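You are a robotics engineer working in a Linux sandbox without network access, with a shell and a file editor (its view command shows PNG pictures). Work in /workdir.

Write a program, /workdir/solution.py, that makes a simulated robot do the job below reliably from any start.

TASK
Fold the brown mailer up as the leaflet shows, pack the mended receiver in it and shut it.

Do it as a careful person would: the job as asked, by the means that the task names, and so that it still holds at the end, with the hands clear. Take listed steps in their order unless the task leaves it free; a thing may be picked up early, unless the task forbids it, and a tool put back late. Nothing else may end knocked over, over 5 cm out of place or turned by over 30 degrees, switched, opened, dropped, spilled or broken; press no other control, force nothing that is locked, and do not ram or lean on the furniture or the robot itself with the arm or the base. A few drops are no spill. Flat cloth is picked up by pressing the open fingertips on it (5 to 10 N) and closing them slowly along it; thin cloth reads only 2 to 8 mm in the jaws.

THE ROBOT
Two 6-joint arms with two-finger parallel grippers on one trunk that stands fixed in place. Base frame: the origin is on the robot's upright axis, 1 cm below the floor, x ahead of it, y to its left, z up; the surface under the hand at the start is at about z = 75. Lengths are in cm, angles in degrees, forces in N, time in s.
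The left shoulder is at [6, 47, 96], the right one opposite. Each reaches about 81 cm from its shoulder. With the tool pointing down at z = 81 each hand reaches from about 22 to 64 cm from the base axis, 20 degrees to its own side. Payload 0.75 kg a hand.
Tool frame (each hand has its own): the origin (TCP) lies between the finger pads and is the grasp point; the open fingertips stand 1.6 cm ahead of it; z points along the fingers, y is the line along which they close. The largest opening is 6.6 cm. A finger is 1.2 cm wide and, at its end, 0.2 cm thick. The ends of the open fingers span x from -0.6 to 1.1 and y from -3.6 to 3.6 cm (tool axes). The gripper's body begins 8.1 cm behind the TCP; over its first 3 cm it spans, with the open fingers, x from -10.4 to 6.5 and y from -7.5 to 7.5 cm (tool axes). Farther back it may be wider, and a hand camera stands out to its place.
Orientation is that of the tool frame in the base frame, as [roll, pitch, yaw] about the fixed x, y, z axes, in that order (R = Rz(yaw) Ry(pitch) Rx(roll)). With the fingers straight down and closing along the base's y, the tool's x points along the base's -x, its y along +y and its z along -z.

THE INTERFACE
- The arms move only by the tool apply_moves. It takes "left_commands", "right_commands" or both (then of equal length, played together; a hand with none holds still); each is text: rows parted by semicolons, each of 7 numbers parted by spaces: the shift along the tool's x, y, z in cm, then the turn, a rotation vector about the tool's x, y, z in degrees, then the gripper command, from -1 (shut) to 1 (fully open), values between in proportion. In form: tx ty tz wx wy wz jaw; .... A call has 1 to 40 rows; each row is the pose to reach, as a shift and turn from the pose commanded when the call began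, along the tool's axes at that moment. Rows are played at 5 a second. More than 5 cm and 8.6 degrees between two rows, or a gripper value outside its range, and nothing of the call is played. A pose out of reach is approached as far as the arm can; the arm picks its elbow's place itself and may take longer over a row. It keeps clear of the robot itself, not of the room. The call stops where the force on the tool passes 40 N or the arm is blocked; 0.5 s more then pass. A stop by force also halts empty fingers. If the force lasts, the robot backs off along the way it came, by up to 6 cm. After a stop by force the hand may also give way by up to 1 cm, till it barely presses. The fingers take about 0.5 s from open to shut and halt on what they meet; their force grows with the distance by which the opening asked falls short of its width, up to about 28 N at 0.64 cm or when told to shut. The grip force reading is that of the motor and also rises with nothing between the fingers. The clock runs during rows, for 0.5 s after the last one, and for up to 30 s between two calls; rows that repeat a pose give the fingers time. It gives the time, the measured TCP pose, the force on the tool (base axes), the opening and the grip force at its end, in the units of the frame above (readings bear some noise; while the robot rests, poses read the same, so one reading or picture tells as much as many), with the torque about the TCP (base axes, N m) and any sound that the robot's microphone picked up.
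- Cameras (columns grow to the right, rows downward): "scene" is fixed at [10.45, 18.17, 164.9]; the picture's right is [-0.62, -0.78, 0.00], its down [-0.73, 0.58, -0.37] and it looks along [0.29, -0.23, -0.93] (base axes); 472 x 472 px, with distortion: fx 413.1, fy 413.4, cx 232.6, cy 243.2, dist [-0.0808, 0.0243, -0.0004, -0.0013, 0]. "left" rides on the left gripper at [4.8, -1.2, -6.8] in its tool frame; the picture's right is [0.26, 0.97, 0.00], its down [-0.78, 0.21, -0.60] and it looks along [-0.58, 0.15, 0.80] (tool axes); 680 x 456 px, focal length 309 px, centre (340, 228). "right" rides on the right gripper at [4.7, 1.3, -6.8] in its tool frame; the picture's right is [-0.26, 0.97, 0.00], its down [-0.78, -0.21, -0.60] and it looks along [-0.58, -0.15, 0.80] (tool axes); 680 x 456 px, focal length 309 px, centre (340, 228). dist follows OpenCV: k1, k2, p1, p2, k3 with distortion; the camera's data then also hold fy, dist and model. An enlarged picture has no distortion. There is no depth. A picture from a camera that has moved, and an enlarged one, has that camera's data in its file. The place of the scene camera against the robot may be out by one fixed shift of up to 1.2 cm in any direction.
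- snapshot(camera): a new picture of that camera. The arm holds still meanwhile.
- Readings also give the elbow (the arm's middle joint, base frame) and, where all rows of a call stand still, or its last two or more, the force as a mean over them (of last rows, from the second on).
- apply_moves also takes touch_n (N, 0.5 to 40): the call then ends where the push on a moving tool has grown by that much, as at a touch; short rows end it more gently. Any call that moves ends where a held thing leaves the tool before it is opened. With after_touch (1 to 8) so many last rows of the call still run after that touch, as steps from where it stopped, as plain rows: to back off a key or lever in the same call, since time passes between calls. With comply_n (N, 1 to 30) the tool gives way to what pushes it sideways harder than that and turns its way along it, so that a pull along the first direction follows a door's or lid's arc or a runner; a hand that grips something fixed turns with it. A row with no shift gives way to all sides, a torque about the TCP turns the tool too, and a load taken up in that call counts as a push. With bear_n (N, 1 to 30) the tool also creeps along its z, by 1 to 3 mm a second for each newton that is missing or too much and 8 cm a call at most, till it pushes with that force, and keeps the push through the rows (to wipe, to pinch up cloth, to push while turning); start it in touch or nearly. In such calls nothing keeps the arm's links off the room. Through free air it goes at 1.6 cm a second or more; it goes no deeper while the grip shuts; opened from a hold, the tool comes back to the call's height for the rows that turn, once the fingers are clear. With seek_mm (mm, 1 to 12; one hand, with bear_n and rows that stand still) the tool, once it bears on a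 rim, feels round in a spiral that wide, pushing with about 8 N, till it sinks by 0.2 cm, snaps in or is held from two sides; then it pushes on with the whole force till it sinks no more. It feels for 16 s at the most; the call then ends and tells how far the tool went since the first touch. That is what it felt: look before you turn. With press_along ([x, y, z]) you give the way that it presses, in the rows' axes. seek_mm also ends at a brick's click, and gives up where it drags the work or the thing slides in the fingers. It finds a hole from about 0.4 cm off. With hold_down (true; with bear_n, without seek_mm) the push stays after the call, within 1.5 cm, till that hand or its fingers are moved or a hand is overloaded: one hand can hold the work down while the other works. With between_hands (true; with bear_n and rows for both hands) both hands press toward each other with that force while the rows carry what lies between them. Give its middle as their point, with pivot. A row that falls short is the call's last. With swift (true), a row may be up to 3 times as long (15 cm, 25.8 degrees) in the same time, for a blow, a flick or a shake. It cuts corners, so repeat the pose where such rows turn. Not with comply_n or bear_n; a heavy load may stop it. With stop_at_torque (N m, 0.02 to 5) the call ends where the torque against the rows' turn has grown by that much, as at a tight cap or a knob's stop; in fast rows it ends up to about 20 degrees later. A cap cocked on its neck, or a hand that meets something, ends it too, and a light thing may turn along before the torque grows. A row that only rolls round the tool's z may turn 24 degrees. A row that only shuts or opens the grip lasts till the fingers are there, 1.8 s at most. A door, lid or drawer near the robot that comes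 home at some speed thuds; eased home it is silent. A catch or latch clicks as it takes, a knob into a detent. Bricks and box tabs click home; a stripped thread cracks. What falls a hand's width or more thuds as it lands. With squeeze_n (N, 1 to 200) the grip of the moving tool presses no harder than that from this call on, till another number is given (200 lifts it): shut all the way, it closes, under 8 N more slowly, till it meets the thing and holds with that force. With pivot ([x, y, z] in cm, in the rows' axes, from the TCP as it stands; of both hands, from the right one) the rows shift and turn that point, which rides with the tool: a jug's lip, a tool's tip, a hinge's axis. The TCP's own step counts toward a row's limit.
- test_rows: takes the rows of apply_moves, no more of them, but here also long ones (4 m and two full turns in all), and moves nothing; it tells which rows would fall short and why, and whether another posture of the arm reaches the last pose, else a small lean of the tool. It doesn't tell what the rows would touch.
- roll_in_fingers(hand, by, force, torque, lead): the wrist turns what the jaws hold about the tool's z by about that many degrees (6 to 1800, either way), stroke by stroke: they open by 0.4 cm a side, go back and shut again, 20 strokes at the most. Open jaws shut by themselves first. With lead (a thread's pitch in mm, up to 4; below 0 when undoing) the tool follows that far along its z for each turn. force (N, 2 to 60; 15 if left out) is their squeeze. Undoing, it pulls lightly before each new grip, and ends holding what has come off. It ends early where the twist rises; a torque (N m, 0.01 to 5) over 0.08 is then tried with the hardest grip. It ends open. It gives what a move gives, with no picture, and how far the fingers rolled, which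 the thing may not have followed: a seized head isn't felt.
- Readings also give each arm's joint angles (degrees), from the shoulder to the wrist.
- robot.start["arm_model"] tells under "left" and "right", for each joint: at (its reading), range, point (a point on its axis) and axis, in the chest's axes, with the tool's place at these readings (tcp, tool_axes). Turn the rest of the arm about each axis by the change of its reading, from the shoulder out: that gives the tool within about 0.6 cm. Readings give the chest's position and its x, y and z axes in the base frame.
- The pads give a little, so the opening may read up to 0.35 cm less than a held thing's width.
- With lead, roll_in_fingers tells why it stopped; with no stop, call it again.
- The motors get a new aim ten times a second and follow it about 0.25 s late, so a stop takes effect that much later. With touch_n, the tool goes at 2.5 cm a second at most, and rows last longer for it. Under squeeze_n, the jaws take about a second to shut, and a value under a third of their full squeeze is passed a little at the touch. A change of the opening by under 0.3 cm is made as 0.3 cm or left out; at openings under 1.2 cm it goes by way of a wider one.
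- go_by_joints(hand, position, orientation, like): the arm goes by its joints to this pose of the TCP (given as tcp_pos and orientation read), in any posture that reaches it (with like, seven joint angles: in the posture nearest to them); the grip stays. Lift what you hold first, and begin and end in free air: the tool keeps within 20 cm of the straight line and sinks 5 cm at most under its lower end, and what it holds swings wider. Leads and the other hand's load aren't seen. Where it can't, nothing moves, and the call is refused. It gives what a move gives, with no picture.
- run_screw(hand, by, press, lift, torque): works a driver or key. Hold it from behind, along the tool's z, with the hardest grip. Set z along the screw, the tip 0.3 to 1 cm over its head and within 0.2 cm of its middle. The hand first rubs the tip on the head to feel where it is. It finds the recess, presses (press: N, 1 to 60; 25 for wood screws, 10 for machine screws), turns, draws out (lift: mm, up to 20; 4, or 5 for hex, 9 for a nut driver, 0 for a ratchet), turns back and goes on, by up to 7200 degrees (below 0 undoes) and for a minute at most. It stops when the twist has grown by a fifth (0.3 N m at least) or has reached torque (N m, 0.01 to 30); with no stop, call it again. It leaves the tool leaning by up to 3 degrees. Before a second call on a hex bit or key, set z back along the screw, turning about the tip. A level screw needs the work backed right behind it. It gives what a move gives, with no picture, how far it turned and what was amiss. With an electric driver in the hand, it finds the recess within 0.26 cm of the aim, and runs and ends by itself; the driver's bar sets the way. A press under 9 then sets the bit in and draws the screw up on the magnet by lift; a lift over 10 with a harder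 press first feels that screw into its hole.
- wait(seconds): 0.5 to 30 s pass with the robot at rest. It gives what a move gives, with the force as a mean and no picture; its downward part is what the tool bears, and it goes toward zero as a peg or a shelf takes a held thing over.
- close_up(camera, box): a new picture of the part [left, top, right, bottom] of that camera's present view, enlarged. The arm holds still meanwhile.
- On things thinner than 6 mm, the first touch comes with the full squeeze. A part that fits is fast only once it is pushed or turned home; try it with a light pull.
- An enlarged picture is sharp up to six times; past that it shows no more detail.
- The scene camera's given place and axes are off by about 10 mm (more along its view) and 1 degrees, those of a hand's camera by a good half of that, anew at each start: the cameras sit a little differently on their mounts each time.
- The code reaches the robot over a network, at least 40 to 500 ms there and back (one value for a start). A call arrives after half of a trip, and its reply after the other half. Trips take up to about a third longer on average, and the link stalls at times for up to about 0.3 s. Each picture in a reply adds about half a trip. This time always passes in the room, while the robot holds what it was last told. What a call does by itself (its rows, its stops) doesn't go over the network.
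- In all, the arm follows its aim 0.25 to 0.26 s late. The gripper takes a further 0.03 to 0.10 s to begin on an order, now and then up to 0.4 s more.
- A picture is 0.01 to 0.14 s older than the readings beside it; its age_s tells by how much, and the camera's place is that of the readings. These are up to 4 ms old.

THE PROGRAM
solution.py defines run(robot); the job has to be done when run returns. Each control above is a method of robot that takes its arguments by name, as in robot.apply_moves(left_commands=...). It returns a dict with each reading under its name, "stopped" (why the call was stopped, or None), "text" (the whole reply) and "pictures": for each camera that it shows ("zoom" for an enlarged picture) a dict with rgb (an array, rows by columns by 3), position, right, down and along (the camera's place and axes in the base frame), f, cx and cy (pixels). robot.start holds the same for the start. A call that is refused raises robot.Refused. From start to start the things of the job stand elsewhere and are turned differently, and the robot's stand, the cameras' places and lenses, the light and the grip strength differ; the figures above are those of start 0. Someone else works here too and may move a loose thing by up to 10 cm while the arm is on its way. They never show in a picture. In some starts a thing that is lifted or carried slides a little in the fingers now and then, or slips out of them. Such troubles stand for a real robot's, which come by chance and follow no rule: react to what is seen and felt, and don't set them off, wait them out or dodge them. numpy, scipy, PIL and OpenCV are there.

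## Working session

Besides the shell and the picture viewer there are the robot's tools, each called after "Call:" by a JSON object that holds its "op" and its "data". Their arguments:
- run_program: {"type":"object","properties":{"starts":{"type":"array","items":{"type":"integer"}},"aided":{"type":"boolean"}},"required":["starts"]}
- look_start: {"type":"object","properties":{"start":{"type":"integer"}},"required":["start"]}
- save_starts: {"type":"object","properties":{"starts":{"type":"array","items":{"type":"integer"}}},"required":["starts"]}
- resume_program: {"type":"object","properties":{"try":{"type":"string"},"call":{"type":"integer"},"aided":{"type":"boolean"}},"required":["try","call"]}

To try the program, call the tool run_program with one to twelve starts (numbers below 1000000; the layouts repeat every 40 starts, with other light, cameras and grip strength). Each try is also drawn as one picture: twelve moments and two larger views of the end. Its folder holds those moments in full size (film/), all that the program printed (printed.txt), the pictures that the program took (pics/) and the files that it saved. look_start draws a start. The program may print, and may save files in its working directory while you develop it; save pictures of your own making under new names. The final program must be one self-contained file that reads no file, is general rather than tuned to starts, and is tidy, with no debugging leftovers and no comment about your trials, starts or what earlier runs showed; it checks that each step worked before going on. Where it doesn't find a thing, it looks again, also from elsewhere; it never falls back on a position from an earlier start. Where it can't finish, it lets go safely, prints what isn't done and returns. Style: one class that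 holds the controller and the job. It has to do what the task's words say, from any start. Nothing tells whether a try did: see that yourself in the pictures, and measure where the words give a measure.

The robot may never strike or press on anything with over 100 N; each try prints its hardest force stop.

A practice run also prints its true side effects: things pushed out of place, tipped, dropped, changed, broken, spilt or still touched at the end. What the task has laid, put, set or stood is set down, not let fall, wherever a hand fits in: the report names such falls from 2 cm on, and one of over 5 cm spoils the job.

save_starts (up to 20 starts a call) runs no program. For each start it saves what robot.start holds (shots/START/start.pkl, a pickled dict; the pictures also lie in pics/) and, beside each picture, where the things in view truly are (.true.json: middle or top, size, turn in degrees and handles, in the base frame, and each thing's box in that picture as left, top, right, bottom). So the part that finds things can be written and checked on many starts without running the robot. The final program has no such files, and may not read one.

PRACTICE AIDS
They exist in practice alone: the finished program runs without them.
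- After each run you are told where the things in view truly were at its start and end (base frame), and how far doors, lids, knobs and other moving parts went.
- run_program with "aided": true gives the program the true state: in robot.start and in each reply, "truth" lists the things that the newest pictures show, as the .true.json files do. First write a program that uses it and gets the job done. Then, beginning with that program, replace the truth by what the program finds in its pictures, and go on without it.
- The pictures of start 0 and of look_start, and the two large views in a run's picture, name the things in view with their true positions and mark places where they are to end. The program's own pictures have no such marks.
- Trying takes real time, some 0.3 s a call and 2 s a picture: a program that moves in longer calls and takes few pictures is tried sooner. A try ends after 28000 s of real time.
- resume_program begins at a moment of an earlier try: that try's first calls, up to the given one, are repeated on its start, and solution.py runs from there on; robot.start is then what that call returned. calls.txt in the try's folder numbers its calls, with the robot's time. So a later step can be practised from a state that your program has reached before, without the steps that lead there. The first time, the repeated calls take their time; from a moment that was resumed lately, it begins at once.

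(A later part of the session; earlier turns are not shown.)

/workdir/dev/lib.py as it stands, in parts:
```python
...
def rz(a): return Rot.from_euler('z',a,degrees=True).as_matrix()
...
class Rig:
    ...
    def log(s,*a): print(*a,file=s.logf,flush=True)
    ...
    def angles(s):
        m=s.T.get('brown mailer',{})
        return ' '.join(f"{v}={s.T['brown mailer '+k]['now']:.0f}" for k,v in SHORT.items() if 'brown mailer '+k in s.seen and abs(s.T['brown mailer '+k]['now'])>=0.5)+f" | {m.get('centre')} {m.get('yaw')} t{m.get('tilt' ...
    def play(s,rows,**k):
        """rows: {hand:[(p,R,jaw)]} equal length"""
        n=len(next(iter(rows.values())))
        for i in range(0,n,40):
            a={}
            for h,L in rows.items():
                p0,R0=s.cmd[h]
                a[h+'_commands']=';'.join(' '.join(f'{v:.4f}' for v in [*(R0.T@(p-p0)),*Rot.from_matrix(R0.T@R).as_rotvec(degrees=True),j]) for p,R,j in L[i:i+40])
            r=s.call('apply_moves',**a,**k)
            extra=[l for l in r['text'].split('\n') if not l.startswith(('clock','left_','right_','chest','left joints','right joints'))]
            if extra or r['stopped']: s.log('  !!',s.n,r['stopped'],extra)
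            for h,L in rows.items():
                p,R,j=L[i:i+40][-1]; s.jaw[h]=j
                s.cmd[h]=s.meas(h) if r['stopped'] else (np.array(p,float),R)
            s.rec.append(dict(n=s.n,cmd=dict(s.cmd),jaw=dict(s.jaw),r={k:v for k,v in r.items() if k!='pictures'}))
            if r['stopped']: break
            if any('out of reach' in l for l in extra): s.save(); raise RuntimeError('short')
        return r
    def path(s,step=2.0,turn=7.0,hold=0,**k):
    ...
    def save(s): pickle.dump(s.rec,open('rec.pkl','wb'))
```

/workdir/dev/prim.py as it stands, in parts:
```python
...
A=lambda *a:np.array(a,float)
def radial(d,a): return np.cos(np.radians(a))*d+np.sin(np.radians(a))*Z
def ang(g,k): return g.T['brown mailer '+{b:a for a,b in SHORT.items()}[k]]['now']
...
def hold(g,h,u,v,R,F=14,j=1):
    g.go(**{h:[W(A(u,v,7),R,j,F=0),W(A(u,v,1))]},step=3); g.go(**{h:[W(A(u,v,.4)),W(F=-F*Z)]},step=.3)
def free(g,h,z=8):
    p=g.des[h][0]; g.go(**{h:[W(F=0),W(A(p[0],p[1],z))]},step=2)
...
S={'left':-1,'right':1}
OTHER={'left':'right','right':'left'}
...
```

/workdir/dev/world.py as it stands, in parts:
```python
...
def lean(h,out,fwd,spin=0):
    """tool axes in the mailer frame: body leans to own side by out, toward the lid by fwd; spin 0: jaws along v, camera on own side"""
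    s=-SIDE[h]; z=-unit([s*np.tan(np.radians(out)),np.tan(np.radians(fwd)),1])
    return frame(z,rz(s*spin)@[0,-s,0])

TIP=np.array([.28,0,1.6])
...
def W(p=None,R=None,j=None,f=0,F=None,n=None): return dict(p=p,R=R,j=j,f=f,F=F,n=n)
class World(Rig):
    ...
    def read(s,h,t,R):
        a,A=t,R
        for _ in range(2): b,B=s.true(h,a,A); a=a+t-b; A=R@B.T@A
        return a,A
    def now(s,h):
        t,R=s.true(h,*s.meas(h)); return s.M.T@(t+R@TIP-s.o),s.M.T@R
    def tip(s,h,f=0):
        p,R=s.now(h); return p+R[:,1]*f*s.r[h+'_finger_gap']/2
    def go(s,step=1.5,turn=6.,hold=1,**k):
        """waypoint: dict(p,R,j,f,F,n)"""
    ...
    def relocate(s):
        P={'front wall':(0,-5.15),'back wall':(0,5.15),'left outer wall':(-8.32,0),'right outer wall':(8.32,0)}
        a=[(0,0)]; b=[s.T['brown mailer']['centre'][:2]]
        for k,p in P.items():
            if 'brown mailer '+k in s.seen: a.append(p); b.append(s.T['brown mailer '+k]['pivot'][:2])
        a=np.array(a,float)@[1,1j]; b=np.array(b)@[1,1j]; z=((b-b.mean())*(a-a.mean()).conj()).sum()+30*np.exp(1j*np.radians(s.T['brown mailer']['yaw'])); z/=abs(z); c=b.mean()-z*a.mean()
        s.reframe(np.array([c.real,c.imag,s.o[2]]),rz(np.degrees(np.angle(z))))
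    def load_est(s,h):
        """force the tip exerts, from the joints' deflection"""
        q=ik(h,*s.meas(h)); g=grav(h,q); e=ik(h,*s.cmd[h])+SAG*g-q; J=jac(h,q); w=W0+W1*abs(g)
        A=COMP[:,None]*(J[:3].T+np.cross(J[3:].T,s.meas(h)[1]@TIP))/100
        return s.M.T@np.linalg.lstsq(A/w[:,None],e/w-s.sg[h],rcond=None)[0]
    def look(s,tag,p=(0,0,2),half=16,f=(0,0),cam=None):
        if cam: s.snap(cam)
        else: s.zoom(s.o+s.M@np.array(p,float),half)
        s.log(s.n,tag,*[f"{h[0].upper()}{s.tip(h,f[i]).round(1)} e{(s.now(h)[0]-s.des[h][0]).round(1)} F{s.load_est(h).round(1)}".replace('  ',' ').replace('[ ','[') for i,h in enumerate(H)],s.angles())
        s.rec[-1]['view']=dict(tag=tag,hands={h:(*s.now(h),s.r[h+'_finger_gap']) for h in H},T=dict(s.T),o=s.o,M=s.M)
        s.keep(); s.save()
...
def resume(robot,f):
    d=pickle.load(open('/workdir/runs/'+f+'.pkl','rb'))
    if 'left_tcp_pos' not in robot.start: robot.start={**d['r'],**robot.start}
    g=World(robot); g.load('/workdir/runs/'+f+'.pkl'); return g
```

```bash
cd /workdir && ./show 5 320
```

```text
runs/029_start21
60 start L[-16.5 -2.4  4.1] e[-0.1 0.1 -0.1] F[-0.8 -1.1 5.7] R[21.9 0.1 14.1] e[-0.1 0.1 0.1] F[-0.1 0.2 -2.1] FW=21 BW=9 rbe=-1 LI=10 RI=10 lw=1 | [36.0, 0.5, 74.3] -93.0 t0
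  clearance 65 0.4 right cam/table
low [13.28  9.01  0.58] [0.08 0.01 0.03] FW=21 BW=9 rbe=-1 LI=10 RI=10 | [36.0, 0.5, 74.3] -93.0 t0
  clearance 66 0.4 right cam/table
in [10.65  9.98  0.67] [0.65 0.88 0.07] FW=21 BW=9 rbe=-1 LI=10 RI=10 LID=-1 | [36.0, 0.5, 74.3] -93.0 t0
  clearance 67 0.5 right cam/table
under [ 8.88 10.53  0.7 ] [ 1.18  1.33 -0.  ] FW=21 BW=9 LI=10 RI=10 LID=-1 | [35.9, 0.7, 74.3] -93.0 t0
68 under L[-1.9 -0.6 0.6] e[0.1 0.4 0.2] F[-7.1 -5.5 -8. ] R[8.9 10.5 0.7] e[1.2 1.3 -0. ] F[-3.8 0.3 -1.6] FW=21 BW=9 LI=10 RI=10 LID=-1 | [35.9, 0.7, 74.3] -93.0 t0
30 [ 8.76 10.31  1.79] [ 1.26  1.29 -0.07] FW=21 BW=16 rbe=7 LI=10 RI=10 LID=-1 | [35.9, 0.7, 74.3] -93.0 t0
45 [6.95 8.31 2.8 ] [-0.25 -0.13 -0.  ] FW=21 BW=12 LI=10 RI=10 LID=-1 | [35.9, 0.7, 74.3] -93.0 t0
60 [7.16 7.7  3.59] [0.16 0.06 0.02] FW=21 BW=12 LI=10 RI=10 LID=-1 | [35.9, 0.7, 74.3] -93.0 t0
75 [6.83 6.67 4.18] [0.13 0.   0.09] FW=21 BW=12 LI=10 RI=10 LID=-1 | [35.9, 0.7, 74.3] -93.0 t0
90 [6.47 5.56 4.44] [-0.03 -0.04  0.09] FW=21 BW=12 LI=10 RI=10 LID=-1 | [35.9, 0.7, 74.3] -93.0 t0
105 [6.29 4.5  4.39] [-0.01  0.01  0.07] FW=21 BW=12 RI=10 LID=-1 | [35.9, 0.7, 74.3] -93.0 t0
120 [6.39 3.54 4.08] [0.09 0.1  0.07] FW=21 BW=12 LI=10 RI=10 | [35.9, 0.7, 74.3] -93.0 t0
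135 [6.4  2.47 3.39] [ 0.1  -0.03 -0.04] FW=21 BW=12 LI=10 RI=10 | [35.9, 0.7, 74.3] -93.0 t0
77 135 L[-1.9 -0.6 0.6] e[0.1 0.4 0.2] F[-6.9 -5.3 -8.1] R[6.4 2.5 3.4] e[0.1 -0. -0. ] F[-2.2 1.3 -1.2] FW=21 BW=12 LI=10 RI=10 | [35.9, 0.7, 74.3] -93.0 t0
unheld [6.42 2.45 3.37] [ 0.12 -0.05 -0.06] FW=21 BW=12 LI=10 RI=10 | [35.9, 0.7, 74.3] -93.0 t0
150 [6.43 1.71 2.67] [ 0.13 -0.03  0.03] FW=21 BW=12 LI=10 RI=10 | [35.9, 0.7, 74.3] -93.0 t0
160 [6.46 1.23 1.74] [ 0.16 -0.12 -0.27] FW=21 BW=12 LI=10 RI=10 | [35.9, 0.7, 74.3] -93.0 t0
170 [6.45 1.08 1.14] [ 0.15 -0.01 -0.18] FW=21 BW=12 LI=10 RI=10 | [35.9, 0.7, 74.3] -93.0 t0
82 170 L[-16.  -0.1  3. ] e[-0. -0.1 -0. ] F[-0.6 -0.7 -0.2] R[6.5 1.1 1.1] e[0.2 -0. -0.2] F[-0.2 -0.1 -1.3] FW=21 BW=12 LI=10 RI=10 | [35.9, 0.7, 74.3] -93.0 t0
rel [6.34 6.9  3.79] [ 0.04 -0.11 -0.16] BW=12 LI=10 RI=10 LID=-1 | [35.9, 0.7, 74.3] -93.0 t0
85 done L[-16.  -0.1  3. ] e[-0. -0.1 -0. ] F[-0.6 -0.7 -0.2] R[18.  6.9 9. ] e[0. -0.1 0. ] F[-1.5 1.6 0.2] FW=21 BW=12 LI=10 RI=10 lw=1 | [35.9, 0.7, 74.3] -93.0 t0
```

```bash
cd /workdir && cat > tmp/t1.py <<'E'
import sys; sys.path.insert(0,'/workdir/dev')
from prim import *
o=A(36,0,74.1); M=rz(-90)
for h in ('right',):
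  for out in (60,):
    for spin in (-90,90):
      for p in ((20,0,.2),(13,8,.2),(7,8,.2),(7,5,4),(7,1,1),(13,-8,.2),(7,-9,.2),(7,-5,4),(12,17,.2),(7,23,.2)):
        R=lean(h,out,0,spin); f=-np.sign(R[2,1]); c=A(*p)-R[:,1]*f*3.3
        print(spin,p,ik(h,o+M@c-M@R@TIP,M@R).round(0),(M@R)[:,0])
E
python3 tmp/t1.py
```

```text
-90 (20, 0, 0.2) [ 18.  37. 125.  97.  56. -69.] [-1. -0. -0.]
-90 (13, 8, 0.2) [ 24.  45. 102.  91.  52. -51.] [-1. -0. -0.]
-90 (7, 8, 0.2) [ 31.  48.  94.  94.  48. -45.] [-1. -0. -0.]
-90 (7, 5, 4) [ 33.  39. 103.  95.  47. -45.] [-1. -0. -0.]
-90 (7, 1, 1) [ 36.  41. 110. 106.  47. -57.] [-1. -0. -0.]
-90 (13, -8, 0.2) [ 37.  35. 134. 121.  53. -78.] [-1. -0. -0.]
-90 (7, -9, 0.2) [ 47.  36. 127. 128.  48. -75.] [-1. -0. -0.]
-90 (7, -5, 4) [ 42.  31. 122. 115.  45. -62.] [-1. -0. -0.]
-90 (12, 17, 0.2) [ 21.  56.  76.  78.  56. -32.] [-1. -0. -0.]
-90 (7, 23, 0.2) [ 23.  72.  41.  68.  59. -10.] [-1. -0. -0.]
90 (20, 0, 0.2) [ 19.  36. 127.  98.  56. 110.] [ 1.  0. -0.]
90 (13, 8, 0.2) [ 24.  44. 103.  92.  52. 128.] [ 1.  0. -0.]
90 (7, 8, 0.2) [ 31.  47.  96.  95.  48. 134.] [ 1.  0. -0.]
90 (7, 5, 4) [ 33.  39. 104.  96.  47. 134.] [ 1.  0. -0.]
90 (7, 1, 1) [ 37.  40. 111. 107.  47. 122.] [ 1.  0. -0.]
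90 (13, -8, 0.2) [ 38.  34. 135. 122.  54. 101.] [ 1.  0. -0.]
90 (7, -9, 0.2) [ 48.  36. 128. 129.  49. 105.] [ 1.  0. -0.]
90 (7, -5, 4) [ 43.  31. 123. 116.  45. 117.] [ 1.  0. -0.]
90 (12, 17, 0.2) [ 21.  55.  78.  79.  55. 146.] [ 1.  0. -0.]
90 (7, 23, 0.2) [ 24.  70.  44.  69.  58. 168.] [ 1.  0. -0.]
```

```bash
cd /workdir && cat > solution.py <<'E'
import sys; sys.path.insert(0,'/workdir/dev')
from prim import *
def run(robot):
    g=resume(robot,'020_start21/state10'); g.go(left=W(A(-20,0,14))); g.look('start'); g.relocate()
    h='right'; R=lean(h,60,0,-90); f=-np.sign(R[2,1])
    def rep(t): g.log(t,g.tip(h,f),g.now(h)[0]-g.des[h][0],g.load_est(h).round(1),g.angles())
    hold(g,'left',-4,2,lean('left',20,0),20)
    g.go(right=W(A(22,2.5,8),R,1,f),step=3)
    for F in (1,3,6,9):
        g.go(right=W(A(19.9,2.5,1),R,1,f,0),step=3)
        g.go(right=[W(A(19.7,2.5,.19),R,1,f),W(F=-F*Z)],step=.3); rep(('down',F))
        g.go(right=W(A(18.3,2.5,.19),R,1,f,-F*Z-.6*F*U),step=.3); rep('in')
        for e in (3,6):
            if g.tip(h,f)[0]<18.6: break
            g.go(right=W(F=-F*Z-(.6*F+e)*U)); rep(e)
        g.look('x',cam='right')
        g.go(right=[W(F=0),W(A(20.5,2.5,.4),R,1,f)],step=.5)
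E
```

```text
(no output)
```

Call:
{"op": "resume_program", "data": {"try": "020_start21", "call": 10, "aided": true}}

```text
start 21: the program ran to its end; ended at 71 s after 33 calls; force stops 1, the hardest at 42 N; side effects: none; picture: runs/030_start21/film.png
truly, at the start (base frame, cm): brown mailer middle [37.2, 6.4, 74.3], turned -95.0 degrees; mended receiver middle [53.9, -18.9, 75.3], turned -1.0 degrees; brown mailer inside top [37.6, 6.4, 74.4], turned -95.0 degrees; brown mailer left front ear middle [30.4, 17.2, 74.3], turned to -0.0 degrees (shut 90.0, open 0.0); brown mailer left outer wall middle [38.1, 17.4, 74.3], turned to -0.0 degrees (shut 90.0, open 0.0); brown mailer front wall middle [29.4, 7.1, 74.3], turned to 0.0 degrees (shut 90.0, open 0.0); brown mailer left wall top middle [38.4, 20.3, 74.3], turned to -0.0 degrees (shut 90.0, open 0.0); brown mailer left inner wall middle [38.6, 23.2, 74.3], turned to -0.0 degrees (shut 90.0, open 0.0); brown mailer left back ear middle [45.7, 15.9, 74.3], turned to 0.0 degrees (shut 90.0, open 0.0); brown mailer back wall middle [45.0, 5.7, 74.3], turned to -0.0 degrees (shut 90.0, open 0.0); brown mailer right front ear middle [28.7, -3.1, 74.3], turned to -0.0 degrees (shut 90.0, open 0.0); brown mailer right outer wall middle [36.3, -4.6, 74.3], turned to -0.0 degrees (shut 90.0, open 0.0); brown mailer right inner wall middle [35.8, -10.4, 74.3], turned to -0.0 degrees (shut 90.0, open 0.0); brown mailer right wall top middle [36.0, -7.5, 74.3], turned to -0.0 degrees (shut 90.0, open 0.0); brown mailer left lid wing middle [53.4, 14.2, 74.3], turned to 0.0 degrees (shut 90.0, open 0.0); brown mailer right back ear middle [44.0, -4.4, 74.3], turned to 0.0 degrees (shut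 90.0, open 0.0)
truly, at the end (base frame, cm): brown mailer middle [35.9, 3.8, 74.3], turned -98.0 degrees; mended receiver middle [53.9, -18.9, 75.3], turned -1.0 degrees; brown mailer inside top [36.3, 3.8, 74.4], turned -98.0 degrees; brown mailer back wall middle [43.7, 2.7, 74.3], turned to -0.0 degrees (shut 90.0, open 0.0); brown mailer left outer wall middle [37.5, 14.7, 74.3], turned to -0.0 degrees (shut 90.0, open 0.0); brown mailer right inner wall middle [33.6, -12.9, 74.3], turned to 0.0 degrees (shut 90.0, open 0.0); brown mailer front wall middle [28.2, 4.9, 74.3], turned to 0.0 degrees (shut 90.0, open 0.0); brown mailer left back ear middle [44.9, 12.9, 74.3], turned to 0.0 degrees (shut 90.0, open 0.0); brown mailer right wall top middle [34.0, -10.0, 74.3], turned to 0.4 degrees (shut 90.0, open 0.0); brown mailer left wall top middle [37.9, 17.7, 74.3], turned to 0.3 degrees (shut 90.0, open 0.0); brown mailer left front ear middle [29.8, 15.0, 74.3], turned to 0.0 degrees (shut 90.0, open 0.0); brown mailer right outer wall middle [34.4, -7.1, 74.3], turned to -0.0 degrees (shut 90.0, open 0.0); brown mailer right back ear middle [42.1, -7.4, 74.3], turned to 0.0 degrees (shut 90.0, open 0.0); brown mailer lid middle [51.2, 1.6, 74.3], turned to 0.0 degrees (shut 90.0, open 0.0); brown mailer left inner wall middle [38.3, 20.5, 74.3], turned to -0.0 degrees (shut 90.0, open 0.0); brown mailer right front ear middle [26.9, -5.2, 74.3], turned to 0.0 degrees (shut 90.0, open 0.0)
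truly, parts that move: brown mailer left front ear turns from 90 (shut) to 0 (open) degrees: -0 at the start, -0 to -0 on the way, 0 at the end; brown mailer left outer wall turns from 90 (shut) to 0 (open) degrees: -0 at the start, -0 to -0 on the way, -0 at the end; brown mailer front wall turns from 90 (shut) to 0 (open) degrees: 0 at the start, 0 to 0 on the way, 0 at the end; brown mailer left wall top turns from 90 (shut) to 0 (open) degrees: -0 at the start, -0 to 0.3 on the way, 0.3 at the end; brown mailer left inner wall turns from 90 (shut) to 0 (open) degrees: -0 at the start, -0 to -0 on the way, -0 at the end; brown mailer left back ear turns from 90 (shut) to 0 (open) degrees: 0 at the start, 0 to 0 on the way, 0 at the end; brown mailer back wall turns from 90 (shut) to 0 (open) degrees: -0 at the start, -0 to -0 on the way, -0 at the end; brown mailer right front ear turns from 90 (shut) to 0 (open) degrees: -0 at the start, -0 to -0 on the way, 0 at the end
```

```bash
cd /workdir && ./show 3 500
```

```text
runs/030_start21
13 start L[-20.1 -0.1 13.8] e[-0.1 -0.1 -0.2] F[-1.1 -1.2 -2.8] R[11.8 -0.1 7.4] e[-0.1 -0.  0.1] F[0.8 -0.4 1.3] RT=1 | [35.8, 0.7, 74.3] -90.0 t0
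('down', 1) [19.82  2.57  0.3 ] [0.14 0.08 0.07] [-3.5  3.2 -1.8] RT=1 | [35.9, 0.6, 74.3] -90.0 t0
in [19.32  3.14  0.27] [1.03 0.73 0.06] [-4.3 -0.2 -3.7] RT=1 | [35.9, 0.6, 74.3] -90.0 t0
3 [19.29  3.22  0.27] [1.   0.77 0.07] [-7.1 -0.3 -3.4] RT=0 | [35.9, 0.6, 74.3] -90.0 t0
6 [19.29  3.21  0.27] [1.   0.76 0.09] [-10.5   0.2  -3.9] RT=0 | [35.9, 0.6, 74.3] -90.0 t0
22 x L[-4.2 1.9 0.4] e[-0.2 -0.1 -0. ] F[1.  0.6 -22.3] R[17.7 3.3 3.1] e[1. 0.8 0.1] F[-10.5  0.2 -3.9] RT=0 | [35.9, 0.6, 74.3] -90.0 t0
('down', 3) [19.74  2.58  0.31] [0.08 0.09 0.05] [-1.5  1.2 -3.7] RT=0 | [35.9, 0.6, 74.3] -90.0 t0
in [19.54  2.78  0.27] [ 1.28  0.45 -0.01] [-10.5   4.7  -7.1] RT=0 | [35.9, 0.6, 74.3] -90.0 t0
3 [19.27  3.17  0.27] [0.98 0.74 0.06] [-10.    1.8  -5.4]  | [35.9, 0.6, 74.3] -90.0 t0
6 [19.26  3.17  0.28] [0.96 0.73 0.08] [-12.7   1.6  -5.3]  | [35.9, 0.6, 74.3] -90.0 t0
29 x L[-4.2 1.9 0.4] e[-0.2 -0.1 -0. ] F[1.  0.5 -22.4] R[17.6 3.2 3.1] e[1. 0.7 0.1] F[-12.7  1.6 -5.3]  | [35.9, 0.6, 74.3] -90.0 t0
('down', 6) [19.71  2.37  0.27] [ 0.08 -0.11 -0.06] [-1.3  1.4 -5.6]  | [35.9, 0.6, 74.3] -90.0 t0
  !! 33 stopped in row 6 (right hand): the force on the tool passed its limit at 42 N (the readings are from after the stop); the commanded pose is now the measured one ['stops so far: 1, the hardest at 42 N', 'stopped in row 6 (right hand): the force on the tool passed its limit at 42 N (the readings are from after the stop); t
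in [19.68  2.41  0.31] [1.41 0.1  0.05] [ 2.4 -2.3 -0.4]  | [35.9, 0.7, 74.3] -90.0 t0
  !! 34 None ['stops so far: 1, the hardest at 42 N']
3 [16.51  0.83  0.3 ] [-1.8  -1.77  0.08] [ 6.1 -4.4  1.9]  | [35.9, 3.8, 74.3] -98.0 t0
35 x L[-4.3 2.  0.5] e[-0.3 0.  0.1] F[1.4  0.6 -18. ] R[14.8 0.7 3.1] e[-1.8 -1.8 0.1] F[6.1 -4.4 1.9]  | [35.9, 3.8, 74.3] -98.0 t0
  !! 36 None ['stops so far: 1, the hardest at 42 N']
  !! 37 None ['stops so far: 1, the hardest at 42 N']
  !! 38 None ['stops so far: 1, the hardest at 42 N']
('down', 9) [19.71  2.98  0.3 ] [ 0.04  0.45 -0.04] [ 2.6 -2.6 -4.2]  | [35.9, 3.8, 74.3] -98.0 t0
  !! 39 None ['stops so far: 1, the hardest at 42 N']
in [19.45  3.14  0.28] [ 1.16  0.71 -0.02] [-10.2   1.5  -8. ]  | [35.9, 3.8, 74.3] -98.0 t0
  !! 40 None ['stops so far: 1, the hardest at 42 N']
3 [18.96  3.22  0.31] [0.65 0.74 0.03] [-12.2   2.1  -6.6]  | [35.9, 3.8, 74.3] -98.0 t0
  !! 41 None ['stops so far: 1, the hardest at 42 N']
6 [17.6   2.46  0.32] [-0.71 -0.13  0.08] [-4.5 -4.1 -3.2]  | [35.9, 3.8, 74.3] -98.0 t0
42 x L[-4.3 2.  0.5] e[-0.3 0.  0.1] F[1.2  0.5 -17.7] R[15.9 2.4 3.1] e[-0.7 -0.1 0.1] F[-4.5 -4.1 -3.2]  | [35.9, 3.8, 74.3] -98.0 t0
  !! 43 None ['stops so far: 1, the hardest at 42 N']
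```

```bash
cd /workdir && python3 - <<'E'
import re
s=open('dev/lib.py').read()
s=s.replace("('clock','left_','right_','chest','left joints','right joints')","('clock','left_','right_','chest','left joints','right joints','stops so far','stopped in')")
s=s.replace("s.log('  !!',s.n,r['stopped'],extra)","s.log('  !!',s.n,(r['stopped'] or '')[:100],extra)")
open('dev/lib.py','w').write(s)
E
cat > solution.py <<'E'
import sys; sys.path.insert(0,'/workdir/dev')
from prim import *
def run(robot):
    g=resume(robot,'020_start21/state10'); g.go(left=W(A(-20,0,14))); g.look('start'); g.relocate()
    h='right'
    hold(g,'left',-2,1,lean('left',25,0),20)
    c=A(7.99,7.2,.15); L=4.69; d=U
    for le in (15,35,58):
      R=lean(h,le,0,-90); f=-np.sign(R[2,1]); z0=.21*np.sin(np.radians(le))-.15
      g.go(right=W(c+5.3*d+4*Z,R,1,f),step=3)
      for push,dn in ((2,1),(4,1),(4,3),(6,1),(6,3),(3,0)):
        g.go(right=W(c+(L+.4)*d+1*Z,R,1,f,0),step=1)
        g.go(right=[W(c+(L+.3)*d+z0*Z,R,1,f),W(F=-dn*Z),W(c+L*d+z0*Z,R,1,f,-push*d-dn*Z)],step=.3); p0=g.tip(h,f); F0=g.load_est(h)
        out=[]
        for a in (5,10):
            r=radial(d,a); g.go(right=W(c+L*r+z0*Z,R,1,f,-push*r),step=.2); out+=[g.tip(h,f),ang(g,'rbe'),'brown mailer right back ear' in g.seen]
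        g.log(le,push,dn,p0,F0.round(1),*out,g.T['brown mailer']['centre'],g.T['brown mailer']['yaw'])
        g.go(right=[W(F=0),W(c+(L+.6)*d+1*Z,R,1,f)],step=.5)
E
```

```text
(no output)
```

Call:
{"op": "resume_program", "data": {"try": "020_start21", "call": 10, "aided": true}}

```text
start 21: the program ran to its end; ended at 175 s after 98 calls; force stops 0; side effects: post box is still touched; picture: runs/031_start21/film.png
truly, at the start (base frame, cm): brown mailer middle [37.2, 6.4, 74.3], turned -95.0 degrees; mended receiver middle [53.9, -18.9, 75.3], turned -1.0 degrees; brown mailer inside top [37.6, 6.4, 74.4], turned -95.0 degrees; brown mailer left front ear middle [30.4, 17.2, 74.3], turned to -0.0 degrees (shut 90.0, open 0.0); brown mailer left outer wall middle [38.1, 17.4, 74.3], turned to -0.0 degrees (shut 90.0, open 0.0); brown mailer front wall middle [29.4, 7.1, 74.3], turned to 0.0 degrees (shut 90.0, open 0.0); brown mailer left wall top middle [38.4, 20.3, 74.3], turned to -0.0 degrees (shut 90.0, open 0.0); brown mailer left inner wall middle [38.6, 23.2, 74.3], turned to -0.0 degrees (shut 90.0, open 0.0); brown mailer left back ear middle [45.7, 15.9, 74.3], turned to 0.0 degrees (shut 90.0, open 0.0); brown mailer back wall middle [45.0, 5.7, 74.3], turned to -0.0 degrees (shut 90.0, open 0.0); brown mailer right front ear middle [28.7, -3.1, 74.3], turned to -0.0 degrees (shut 90.0, open 0.0); brown mailer right outer wall middle [36.3, -4.6, 74.3], turned to -0.0 degrees (shut 90.0, open 0.0); brown mailer right inner wall middle [35.8, -10.4, 74.3], turned to -0.0 degrees (shut 90.0, open 0.0); brown mailer right wall top middle [36.0, -7.5, 74.3], turned to -0.0 degrees (shut 90.0, open 0.0); brown mailer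 left lid wing middle [53.4, 14.2, 74.3], turned to 0.0 degrees (shut 90.0, open 0.0); brown mailer right back ear middle [44.0, -4.4, 74.3], turned to 0.0 degrees (shut 90.0, open 0.0)
truly, at the end (base frame, cm): brown mailer middle [36.1, 0.6, 74.3], turned -89.0 degrees; mended receiver middle [53.9, -18.9, 75.3], turned -1.0 degrees; brown mailer inside top [36.5, 0.6, 74.4], turned -89.0 degrees; brown mailer right back ear middle [43.9, -9.5, 74.3], turned to 0.1 degrees (shut 90.0, open 0.0); brown mailer back wall middle [43.9, 0.8, 74.3], turned to 0.0 degrees (shut 90.0, open 0.0); brown mailer right wall top middle [36.3, -13.4, 74.3], turned to 0.5 degrees (shut 90.0, open 0.0); brown mailer right outer wall middle [36.3, -10.4, 74.3], turned to -0.0 degrees (shut 90.0, open 0.0); brown mailer left outer wall middle [35.9, 11.6, 74.3], turned to 0.0 degrees (shut 90.0, open 0.0); brown mailer right inner wall middle [36.4, -16.3, 74.3], turned to -0.0 degrees (shut 90.0, open 0.0); brown mailer front wall middle [28.3, 0.5, 74.3], turned to 0.0 degrees (shut 90.0, open 0.0); brown mailer left back ear middle [43.6, 11.0, 74.3], turned to 0.0 degrees (shut 90.0, open 0.0); brown mailer right lid wing middle [51.8, -8.2, 74.3], turned to 0.0 degrees (shut 90.0, open 0.0); brown mailer left wall top middle [35.8, 14.6, 74.3], turned to 0.3 degrees (shut 90.0, open 0.0); brown mailer left front ear middle [28.3, 10.7, 74.3], turned to 0.0 degrees (shut 90.0, open 0.0); brown mailer left inner wall middle [35.8, 17.5, 74.3], turned to -0.0 degrees (shut 90.0, open 0.0); brown mailer lid middle [51.5, 0.9, 74.3], turned to -0.0 degrees (shut 90.0, open 0.0)
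truly, parts that move: brown mailer left front ear turns from 90 (shut) to 0 (open) degrees: -0 at the start, -0 to -0 on the way, 0 at the end; brown mailer left outer wall turns from 90 (shut) to 0 (open) degrees: -0 at the start, -0 to -0 on the way, 0 at the end; brown mailer front wall turns from 90 (shut) to 0 (open) degrees: 0 at the start, 0 to 0 on the way, 0 at the end; brown mailer left wall top turns from 90 (shut) to 0 (open) degrees: -0 at the start, -0 to 0.3 on the way, 0.3 at the end; brown mailer left inner wall turns from 90 (shut) to 0 (open) degrees: -0 at the start, -0 to -0 on the way, -0 at the end; brown mailer left back ear turns from 90 (shut) to 0 (open) degrees: 0 at the start, 0 to 0 on the way, 0 at the end; brown mailer back wall turns from 90 (shut) to 0 (open) degrees: -0 at the start, -0 to 0.2 on the way, 0 at the end; brown mailer right front ear turns from 90 (shut) to 0 (open) degrees: -0 at the start, -0 to -0 on the way, 0 at the end
```

```bash
cd /workdir && ./show 3 500
```

```text
runs/031_start21
13 start L[-20.1 -0.1 13.8] e[-0.1 -0.1 -0.2] F[-1.1 -1.2 -2.8] R[11.8 -0.1 7.4] e[-0.1 -0.  0.1] F[0.8 -0.4 1.3] RT=1 | [35.8, 0.7, 74.3] -90.0 t0
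15 2 1 [12.68  7.1   0.07] [-1.1 -0.7  4.9] [12.64  7.1   0.51] 5.3 True [12.63  7.1   0.68] 7.6 True [35.9, 0.6, 74.3] -90.0
15 4 1 [12.69  7.21  0.07] [-3.  -0.7  7.4] [12.64  7.2   0.24] 2.5 True [12.59  7.19  0.62] 7.2 True [35.9, 0.6, 74.3] -90.0
15 4 3 [12.68  7.29  0.04] [-3.7 -0.2  6.7] [12.63  7.3   0.38] 4.0 True [12.6   7.31  0.7 ] 8.0 True [35.9, 0.6, 74.3] -90.0
15 6 1 [12.62  7.32  0.06] [-6.   0.1  6.3] [12.6   7.31  0.18] 1.6 True [12.48  7.48  0.77] 8.8 True [36.0, 0.6, 74.3] -89.0
15 6 3 [12.57  7.16  0.05] [-5.3 -0.3  2.3] [12.5   7.23  0.31] 3.2 True [12.43  7.3   0.74] 8.4 True [36.1, 0.6, 74.3] -89.0
15 3 0 [12.5   7.16  0.11] [-2.5 -0.1  1.4] [12.5   7.13  0.35] 2.7 True [12.43  7.18  0.87] 8.5 True [36.1, 0.6, 74.3] -89.0
35 2 1 [12.52  6.83  0.17] [ 0.  -0.9  4.3] [12.51  6.81  0.38] 2.5 True [11.82  6.6   1.05] 0.6 True [36.1, 0.6, 74.3] -89.0
35 4 1 [12.53  7.24  0.16] [-2.6 -1.2 -4. ] [12.49  7.14  0.54] 5.0 True [12.42  7.13  0.9 ] 9.5 True [36.1, 0.6, 74.3] -89.0
35 4 3 [12.9   7.21  0.15] [-3.8 -0.5 -1.7] [12.46  6.77  0.38] 2.7 True [12.45  6.78  0.75] 7.0 True [36.1, 0.6, 74.3] -89.0
35 6 1 [12.47  6.83  0.16] [-4.5 -0.6  0.3] [12.47  6.81  0.57] 5.0 True [12.39  6.78  0.99] 10.1 True [36.1, 0.6, 74.3] -89.0
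35 6 3 [12.49  7.2   0.16] [-3.5 -1.8  0.5] [12.47  6.85  0.44] 2.8 True [12.45  6.83  0.71] 6.2 True [36.1, 0.6, 74.3] -89.0
35 3 0 [12.5   6.83  0.2 ] [-0.6 -1.5 -2.1] [12.47  6.79  0.48] 3.6 True [12.43  6.76  0.86] 8.1 True [36.1, 0.6, 74.3] -89.0
58 2 1 [12.79  7.35  0.25] [-3.   0.4 -2.3] [12.06  6.51  0.71] 0.6 True [11.97  6.52  1.08] 0.6 True [36.1, 0.6, 74.3] -89.0
58 4 1 [12.5   7.03  0.25] [-1.4 -2.2 -2.1] [12.49  6.89  0.65] 3.8 True [12.43  6.89  1.01] 8.1 True [36.1, 0.6, 74.3] -89.0
58 4 3 [12.68  7.2   0.24] [-2.5 -1.5 -2.9] [12.48  6.79  0.57] 2.8 True [12.41  6.79  1.05] 8.4 True [36.1, 0.6, 74.3] -89.0
58 6 1 [12.48  6.85  0.26] [-4.2 -1.2 -2.2] [12.46  6.67  0.43] 1.4 True [12.42  6.68  0.97] 7.5 True [36.1, 0.6, 74.3] -89.0
58 6 3 [12.48  7.01  0.25] [-2.1 -3.4 -3.5] [12.46  6.75  0.51] 2.6 True [12.42  6.75  0.89] 6.5 True [36.1, 0.6, 74.3] -89.0
58 3 0 [12.48  6.74  0.33] [ 1.6 -3.7  0. ] [12.47  6.6   0.67] 4.0 True [12.41  6.6   1.  ] 7.8 True [36.1, 0.6, 74.3] -89.0
```

```bash
cd /workdir && cat >> dev/prim.py <<'E'

def low(R): return -np.sign(R[2,1])
def dig(g,h,c,d,L,R,top,push=5,rep=None):
    """lift a flat flap by its edge with the lower finger"""
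    f=low(R); z0=(.21*abs(R[2,1])-.15)*Z
    g.go(**{h:[W(c+(L+.6)*d+4*Z,R,1,f,0),W(c+(L+.4)*d+Z,R,1,f)]},step=3)
    g.go(**{h:[W(c+(L+.3)*d+z0,R,1,f),W(F=-2*Z),W(c+L*d+z0,R,1,f,-push*d-1.5*Z)]},step=.3)
    g.go(**{h:[W(c+L*radial(d,a)+z0,R,1,f,-push*radial(d,a)) for a in np.linspace(0,top,6)[1:]]},step=.2); rep and rep('dug')
    g.go(**{h:[W(F=0),W(c+(L+.7)*radial(d,top),R,1,f)]},step=.5); rep and rep('let go')
def raise_wall(g,h,sv,rep,top=95):
    s=S[h]; d=sv*V; c=A(0,5.15*sv,.15); R=lean(h,61,0,-90*sv); f=low(R)
    dig(g,h,A(7.99*s,7.4*sv,.15),s*U,4.69,R,26,rep=rep)
    g.go(**{h:[W(A(13.4*s,7.9*sv,1),R,1,f),W(A(13.2*s,7.9*sv,.35),R,1,f)]},step=.4); rep('low')
    g.go(**{h:[W(A(11.5*s,8.1*sv,.35),R,1,f)]},step=.4); rep('in')
    g.go(**{h:[W(A(9.5*s,8.7*sv,.55),R,1,f)]},step=.4); rep('in')
    g.go(**{h:[W(A(7.5*s,9*sv,.7),R,1,f),W(A(6.5*s,9*sv,.8),R,1,f)]},step=.4); rep('under'); g.look('under')
    def at(a,u=6.5,r=4.0,off=.3): return W(c+s*u*U+r*radial(d,a)-off*radial(d,a+90),lean(h,61-7*a/90,0,-sv*max(0,90-a)),1,f)
    for a in (25,40,55,70,85,top): g.go(**{h:at(a)},step=.5); rep(a)
    g.look('up')
    g.go(**{h:[at(80),at(65),at(50),at(50,14.5)]},step=1); rep('out')
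    g.go(**{h:W(A(s*18,7*sv,9))},step=2)
def overfold(g,h,sv,rep,top=168):
    s=S[h]; o=OTHER[h]; d=sv*V; c=A(0,5.15*sv,.15)
    def at(a,u=6.3,r=4.2,off=.45): return W(c+s*u*U+r*radial(d,a)-off*radial(d,a+90),rz(s*sv*np.interp(a,[90,130],[20,0]))@lean(h,np.interp(a,[120,165],[52,40]),0),-1)
    g.go(**{h:[W(A(s*17,10*sv,7),at(30)['R'],-1),at(25,14)]},step=2)
    g.go(**{h:[at(25,9),at(35,7.5),at(50,6.6)]},step=.6); rep('behind')
    for a in (65,80,95,110,125,135): g.go(**{h:at(a)},step=.5,hold=0); rep(a)
    g.look('135')
    g.go(**{o:[W(F=0),W(g.des[o][0]+A(-2*s,0,1)),W(A(-17*s,g.des[o][0][1],2))]},step=2); rep('unheld')
    for a in (150,160,top): g.go(**{h:at(a)},step=.5,hold=0); rep(a)
    g.look('top')
    g.go(**{h:[at(a) for a in (150,130,110,90,70)]},step=.8); rep('rel')
    g.go(**{h:[at(60,16),W(A(s*18,7*sv,9))]},step=2); g.look('done'); g.relocate()
E
cat > solution.py <<'E'
import sys; sys.path.insert(0,'/workdir/dev')
from prim import *
def run(robot):
    g=resume(robot,'020_start21/state10'); g.go(left=W(A(-20,0,14)),right=W(A(18,6,10),lean('right',55,0,-90),1),step=3); g.look('start'); g.relocate()
    h='right'
    def rep(t): g.log(t,(g.now(h)[0]-g.des[h][0]).round(1),g.angles())
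    hold(g,'left',0,-1,lean('left',25,-15),18)
    raise_wall(g,h,1,rep)
    free(g,'left'); g.look('A'); g.relocate()
    hold(g,'left',5,-8.5,lean('left',48,0,90),8,-1)
    overfold(g,h,1,rep)
E
```

```text
(no output)
```

Call:
{"op": "resume_program", "data": {"try": "020_start21", "call": 10, "aided": true}}

```text
start 21: the program crashed; ended at 73 s after 26 calls; force stops 1, the hardest at 40 N; side effects: none; picture: runs/032_start21/film.png
truly, at the start (base frame, cm): brown mailer middle [37.2, 6.4, 74.3], turned -95.0 degrees; mended receiver middle [53.9, -18.9, 75.3], turned -1.0 degrees; brown mailer inside top [37.6, 6.4, 74.4], turned -95.0 degrees; brown mailer left front ear middle [30.4, 17.2, 74.3], turned to -0.0 degrees (shut 90.0, open 0.0); brown mailer left outer wall middle [38.1, 17.4, 74.3], turned to -0.0 degrees (shut 90.0, open 0.0); brown mailer front wall middle [29.4, 7.1, 74.3], turned to 0.0 degrees (shut 90.0, open 0.0); brown mailer left wall top middle [38.4, 20.3, 74.3], turned to -0.0 degrees (shut 90.0, open 0.0); brown mailer left inner wall middle [38.6, 23.2, 74.3], turned to -0.0 degrees (shut 90.0, open 0.0); brown mailer left back ear middle [45.7, 15.9, 74.3], turned to 0.0 degrees (shut 90.0, open 0.0); brown mailer back wall middle [45.0, 5.7, 74.3], turned to -0.0 degrees (shut 90.0, open 0.0); brown mailer right front ear middle [28.7, -3.1, 74.3], turned to -0.0 degrees (shut 90.0, open 0.0); brown mailer right outer wall middle [36.3, -4.6, 74.3], turned to -0.0 degrees (shut 90.0, open 0.0); brown mailer right inner wall middle [35.8, -10.4, 74.3], turned to -0.0 degrees (shut 90.0, open 0.0); brown mailer right wall top middle [36.0, -7.5, 74.3], turned to -0.0 degrees (shut 90.0, open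 0.0); brown mailer left lid wing middle [53.4, 14.2, 74.3], turned to 0.0 degrees (shut 90.0, open 0.0); brown mailer right back ear middle [44.0, -4.4, 74.3], turned to 0.0 degrees (shut 90.0, open 0.0)
truly, at the end (base frame, cm): brown mailer middle [36.4, 0.4, 74.3], turned -86.0 degrees; mended receiver middle [53.9, -18.9, 75.3], turned -1.0 degrees; brown mailer inside top [36.8, 0.5, 74.4], turned -86.0 degrees; brown mailer right inner wall middle [37.6, -16.4, 74.3], turned to -0.0 degrees (shut 90.0, open 0.0); brown mailer front wall middle [28.7, -0.1, 74.3], turned to 0.0 degrees (shut 90.0, open 0.0); brown mailer right wall top middle [37.4, -13.5, 74.3], turned to 0.5 degrees (shut 90.0, open 0.0); brown mailer right front ear middle [29.5, -10.3, 74.3], turned to 0.0 degrees (shut 90.0, open 0.0); brown mailer right back ear middle [44.8, -9.2, 74.3], turned to 0.1 degrees (shut 90.0, open 0.0); brown mailer right outer wall middle [37.2, -10.5, 74.3], turned to 0.0 degrees (shut 90.0, open 0.0); brown mailer right lid wing middle [52.5, -7.6, 74.3], turned to 0.0 degrees (shut 90.0, open 0.0); brown mailer left front ear middle [28.1, 10.1, 74.3], turned to 0.0 degrees (shut 90.0, open 0.0); brown mailer back wall middle [44.2, 1.0, 74.3], turned to -0.0 degrees (shut 90.0, open 0.0); brown mailer left outer wall middle [35.7, 11.4, 74.3], turned to 0.0 degrees (shut 90.0, open 0.0); racing wheel middle [38.1, -38.2, 77.7], turned -4.0 degrees; brown mailer left wall top middle [35.5, 14.4, 74.3], turned to 0.3 degrees (shut 90.0, open 0.0); brown mailer left back ear middle [43.4, 11.2, 74.3], turned to 0.0 degrees (shut 90.0, open 0.0)
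truly, parts that move: brown mailer left front ear turns from 90 (shut) to 0 (open) degrees: -0 at the start, -0 to -0 on the way, 0 at the end; brown mailer left outer wall turns from 90 (shut) to 0 (open) degrees: -0 at the start, -0 to -0 on the way, 0 at the end; brown mailer front wall turns from 90 (shut) to 0 (open) degrees: 0 at the start, 0 to 0 on the way, 0 at the end; brown mailer left wall top turns from 90 (shut) to 0 (open) degrees: -0 at the start, -0 to 0.3 on the way, 0.3 at the end; brown mailer left inner wall turns from 90 (shut) to 0 (open) degrees: -0 at the start, -0 to -0 on the way, -0 at the end; brown mailer left back ear turns from 90 (shut) to 0 (open) degrees: 0 at the start, 0 to 0 on the way, 0 at the end; brown mailer back wall turns from 90 (shut) to 0 (open) degrees: -0 at the start, -0 to -0 on the way, -0 at the end; brown mailer right front ear turns from 90 (shut) to 0 (open) degrees: -0 at the start, -0 to -0 on the way, 0 at the end
Traceback (most recent call last):
  File "solution.py", line 10, in run
    hold(g,'left',5,-8.5,lean('left',48,0,90),8,-1)
    ~~~~^^^^^^^^^^^^^^^^^^^^^^^^^^^^^^^^^^^^^^^^^^^
  File "/workdir/dev/prim.py", line 9, in hold
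    g.go(**{h:[W(A(u,v,7),R,j,F=0),W(A(u,v,1))]},step=3); g.go(**{h:[W(A(u,v,.4)),W(F=-F*Z)]},step=.3)
    ~~~~^^^^^^^^^^^^^^^^^^^^^^^^^^^^^^^^^^^^^^^^^^^^^^^^
  File "/workdir/dev/world.py", line 85, in go
    return s.play(out,**k)
           ~~~~~~^^^^^^^^^
  File "/workdir/dev/lib.py", line 52, in play
    if any('out of reach' in l for l in extra): s.save(); raise RuntimeError('short')
                                                          ^^^^^^^^^^^^^^^^^^^^^^^^^^^
RuntimeError: short
```

```bash
cd /workdir && ./show 4 400
```

```text
runs/032_start21
13 start L[-20.1 -0.1 13.8] e[-0.1 -0.1 -0.2] F[-1.1 -1.2 -5. ] R[18.  5.8 9.9] e[0. -0.2 -0.1] F[1.4 -1.7 -1.1] RT=1 | [35.8, 0.7, 74.3] -90.0 t0
dug [-1.4 -1.7 -0.2] RT=1 | [36.2, 0.1, 74.3] -89.0 t0
let go [-0.1 -0.1  0.1] RT=1 | [36.2, 0.1, 74.3] -89.0 t0
low [-0.1 -0.1  0.1] RT=1 | [36.2, 0.1, 74.3] -89.0 t0
  !! 21 stopped in row 6 (left hand): the force on the tool passed its limit at 40 N (the readings are from  []
in [0.9 0.6 0.1] RT=1 | [36.3, 0.4, 74.3] -87.0 t0
in [0.  0.3 1. ] RT=1 | [36.4, 0.5, 74.3] -86.0 t0
under [-0.   0.2  1. ] RT=0 | [36.4, 0.5, 74.3] -86.0 t0
24 under L[0.2 -0.9 1.2] e[0.2 0.1 0.8] F[11.9  7.4 -35.1] R[4.9 9.2 4.7] e[-0.  0.2 1. ] F[-1.4 1.1 0. ] RT=0 | [36.4, 0.5, 74.3] -86.0 t0
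25 [-0.1  0.3  1. ] RT=0 | [36.4, 0.5, 74.3] -86.0 t0
40 [0.  0.3 1.1] RT=0 | [36.4, 0.5, 74.3] -86.0 t0
55 [-0.   0.2  1. ] RT=0 | [36.4, 0.5, 74.3] -86.0 t0
70 [-0.1  0.2  1. ] RT=0 | [36.4, 0.5, 74.3] -86.0 t0
85 [-0.   0.1  0.9] RT=0 | [36.4, 0.5, 74.3] -86.0 t0
95 [-0.1  0.2  0.9] RT=0 | [36.4, 0.5, 74.3] -86.0 t0
31 up L[0.2 -0.9 1.2] e[0.2 0.1 0.8] F[11.4  7.1 -34.7] R[6.4 2. 5.1] e[-0.1 0.2 0.9] F[5. -4.3 -2.3] RT=0 | [36.4, 0.5, 74.3] -86.0 t0
out [-0.2  0.2  1. ] RT=0 | [36.4, 0.5, 74.3] -86.0 t0
35 A L[1.4 0.2 12.5] e[1.4 1.2 4.5] F[10.8  6.4 -28.8] R[17.9 7.1 10. ] e[-0.1 0.1 1. ] F[1.1 -1.8 -3.9] RT=0 | [36.4, 0.4, 74.3] -86.0 t0
  wrist left [ 2.14 -4.83  7.53] [  60.21   29.24  104.75   41.95    7.36 -105.57]
  !! 36  ['left hand out of reach, approached as far as the arm can: row 12 (row 12: joint 6 at its end (1 is at the shoulder); short by 0.6 cm and 6.0 degrees)']
           ~~~~~~^^^^^^^^^
  File "/workdir/dev/lib.py", line 52, in play
    if any('out of reach' in l for l in extra): s.save(); raise RuntimeError('short')
                                                          ^^^^^^^^^^^^^^^^^^^^^^^^^^^
RuntimeError: short
```

```bash
cd /workdir && python3 - <<'E'
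s=open('dev/prim.py').read()
s=s.replace("dig(g,h,A(7.99*s,7.4*sv,.15),s*U,4.69,R,26,rep=rep)","dig(g,h,A(7.99*s,7.0*sv,.15),s*U,4.69,lean(h,28,0,-90*sv),27,4,rep=rep)")
s=s.replace("g.go(**{h:[W(A(13.4*s,7.9*sv,1),R,1,f),W(A(13.2*s,7.9*sv,.35),R,1,f)]},step=.4); rep('low')","g.go(**{h:[W(A(13.4*s,7.9*sv,1.2),R,1,f)]}); g.go(**{h:[W(A(13.2*s,7.9*sv,.33),R,1,f)]},step=.3); rep('low')")
open('dev/prim.py','w').write(s)
s=open('dev/lib.py').read()
s=s.replace("            if r['stopped']: break\n","            if r['stopped']: s.save(); raise RuntimeError('stopped')\n")
open('dev/lib.py','w').write(s)
E
cat >> dev/prim.py <<'E'
def guarded(f):
    def run(robot):
        try: f(robot)
        except RuntimeError as e: print('ABORT',e)
    return run
E
cat > solution.py <<'E'
import sys; sys.path.insert(0,'/workdir/dev')
from prim import *
@guarded
def run(robot):
    g=resume(robot,'020_start21/state10'); g.go(left=W(A(-20,0,14)),right=W(A(18,6,10),lean('right',30,0,-90),1),step=3); g.look('start'); g.relocate()
    h='right'
    def rep(t): g.log(t,(g.now(h)[0]-g.des[h][0]).round(1),g.angles())
    hold(g,'left',-2,-1.5,rz(25)@lean('left',42,0),14)
    raise_wall(g,h,1,rep)
    free(g,'left'); g.look('A'); g.relocate()
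    hold(g,'left',5,-8.5,lean('left',48,0,0),8,-1)
    overfold(g,h,1,rep)
E
```

```text
(no output)
```

Call:
{"op": "resume_program", "data": {"try": "020_start21", "call": 10, "aided": true}}

```text
start 21: the program ran to its end; ended at 51 s after 14 calls; force stops 1, the hardest at 40 N; side effects: post box is still touched; picture: runs/033_start21/film.png
truly, at the start (base frame, cm): brown mailer middle [37.2, 6.4, 74.3], turned -95.0 degrees; mended receiver middle [53.9, -18.9, 75.3], turned -1.0 degrees; brown mailer inside top [37.6, 6.4, 74.4], turned -95.0 degrees; brown mailer left front ear middle [30.4, 17.2, 74.3], turned to -0.0 degrees (shut 90.0, open 0.0); brown mailer left outer wall middle [38.1, 17.4, 74.3], turned to -0.0 degrees (shut 90.0, open 0.0); brown mailer front wall middle [29.4, 7.1, 74.3], turned to 0.0 degrees (shut 90.0, open 0.0); brown mailer left wall top middle [38.4, 20.3, 74.3], turned to -0.0 degrees (shut 90.0, open 0.0); brown mailer left inner wall middle [38.6, 23.2, 74.3], turned to -0.0 degrees (shut 90.0, open 0.0); brown mailer left back ear middle [45.7, 15.9, 74.3], turned to 0.0 degrees (shut 90.0, open 0.0); brown mailer back wall middle [45.0, 5.7, 74.3], turned to -0.0 degrees (shut 90.0, open 0.0); brown mailer right front ear middle [28.7, -3.1, 74.3], turned to -0.0 degrees (shut 90.0, open 0.0); brown mailer right outer wall middle [36.3, -4.6, 74.3], turned to -0.0 degrees (shut 90.0, open 0.0); brown mailer right inner wall middle [35.8, -10.4, 74.3], turned to -0.0 degrees (shut 90.0, open 0.0); brown mailer right wall top middle [36.0, -7.5, 74.3], turned to -0.0 degrees (shut 90.0, open 0.0); brown mailer left lid wing middle [53.4, 14.2, 74.3], turned to 0.0 degrees (shut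 90.0, open 0.0); brown mailer right back ear middle [44.0, -4.4, 74.3], turned to 0.0 degrees (shut 90.0, open 0.0)
truly, at the end (base frame, cm): brown mailer middle [36.8, 1.2, 74.3], turned -81.0 degrees; mended receiver middle [53.9, -18.9, 75.3], turned -1.0 degrees; brown mailer inside top [37.2, 1.3, 74.4], turned -81.0 degrees; brown mailer right back ear middle [45.9, -7.7, 74.3], turned to 1.3 degrees (shut 90.0, open 0.0); brown mailer front wall middle [29.1, 0.1, 74.3], turned to 0.0 degrees (shut 90.0, open 0.0); brown mailer right lid wing middle [53.5, -5.5, 74.3], turned to 0.0 degrees (shut 90.0, open 0.0); brown mailer left outer wall middle [35.2, 12.1, 74.3], turned to 0.1 degrees (shut 90.0, open 0.0); brown mailer left front ear middle [27.7, 10.2, 74.3], turned to 0.0 degrees (shut 90.0, open 0.0); brown mailer right wall top middle [38.9, -12.6, 74.3], turned to 0.5 degrees (shut 90.0, open 0.0); brown mailer right outer wall middle [38.4, -9.7, 74.3], turned to 0.0 degrees (shut 90.0, open 0.0); brown mailer back wall middle [44.5, 2.4, 74.3], turned to -0.0 degrees (shut 90.0, open 0.0); brown mailer right inner wall middle [39.3, -15.5, 74.3], turned to -0.0 degrees (shut 90.0, open 0.0); brown mailer left wall top middle [34.7, 15.0, 74.3], turned to 0.3 degrees (shut 90.0, open 0.0); brown mailer left back ear middle [42.8, 12.5, 74.3], turned to 0.0 degrees (shut 90.0, open 0.0); brown mailer left inner wall middle [34.3, 17.9, 74.3], turned to -0.0 degrees (shut 90.0, open 0.0); brown mailer right front ear middle [30.8, -10.0, 74.3], turned to 0.0 degrees (shut 90.0, open 0.0)
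truly, parts that move: brown mailer left front ear turns from 90 (shut) to 0 (open) degrees: -0 at the start, -0 to -0 on the way, 0 at the end; brown mailer left outer wall turns from 90 (shut) to 0 (open) degrees: -0 at the start, -0 to 0.1 on the way, 0.1 at the end; brown mailer front wall turns from 90 (shut) to 0 (open) degrees: 0 at the start, 0 to 0 on the way, 0 at the end; brown mailer left wall top turns from 90 (shut) to 0 (open) degrees: -0 at the start, -0 to 0.3 on the way, 0.3 at the end; brown mailer left inner wall turns from 90 (shut) to 0 (open) degrees: -0 at the start, -0 to -0 on the way, -0 at the end; brown mailer left back ear turns from 90 (shut) to 0 (open) degrees: 0 at the start, 0 to 0 on the way, 0 at the end; brown mailer back wall turns from 90 (shut) to 0 (open) degrees: -0 at the start, -0 to -0 on the way, -0 at the end; brown mailer right front ear turns from 90 (shut) to 0 (open) degrees: -0 at the start, -0 to -0 on the way, 0 at the end
ABORT stopped
```

```bash
cd /workdir && ./show 4 400
```

```text
runs/033_start21
13 start L[-20.1 -0.1 13.9] e[-0.1 -0.1 -0.1] F[-0.9 -1.1 -4.9] R[18. 6. 10.] e[-0. 0. 0.] F[0.4 -0.5 -2.4] RT=1 | [35.8, 0.7, 74.3] -90.0 t0
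  wrist left [-2.  -1.5  7. ] [  54.66   26.34  113.05   98.49    5.64 -105.28]
dug [-1.3 -1.2 -0.1] rbe=2 RT=1 | [35.9, 0.6, 74.3] -90.0 t0
let go [ 0.  -0.2  0.1] rbe=2 RT=1 | [35.9, 0.6, 74.3] -90.0 t0
low [0. 0. 0.] rbe=2 RT=1 | [35.9, 0.6, 74.3] -90.0 t0
in [ 1.   0.5 -0.1] rbe=1 RT=1 | [35.9, 0.6, 74.3] -89.0 t0
in [ 2.3  1.8 -0.3] rbe=1 RT=1 | [36.3, 0.8, 74.3] -87.0 t0
  !! 24 stopped in row 7 (left hand): the force on the tool passed its limit at 40 N (the readings are from  []
ABORT stopped
```

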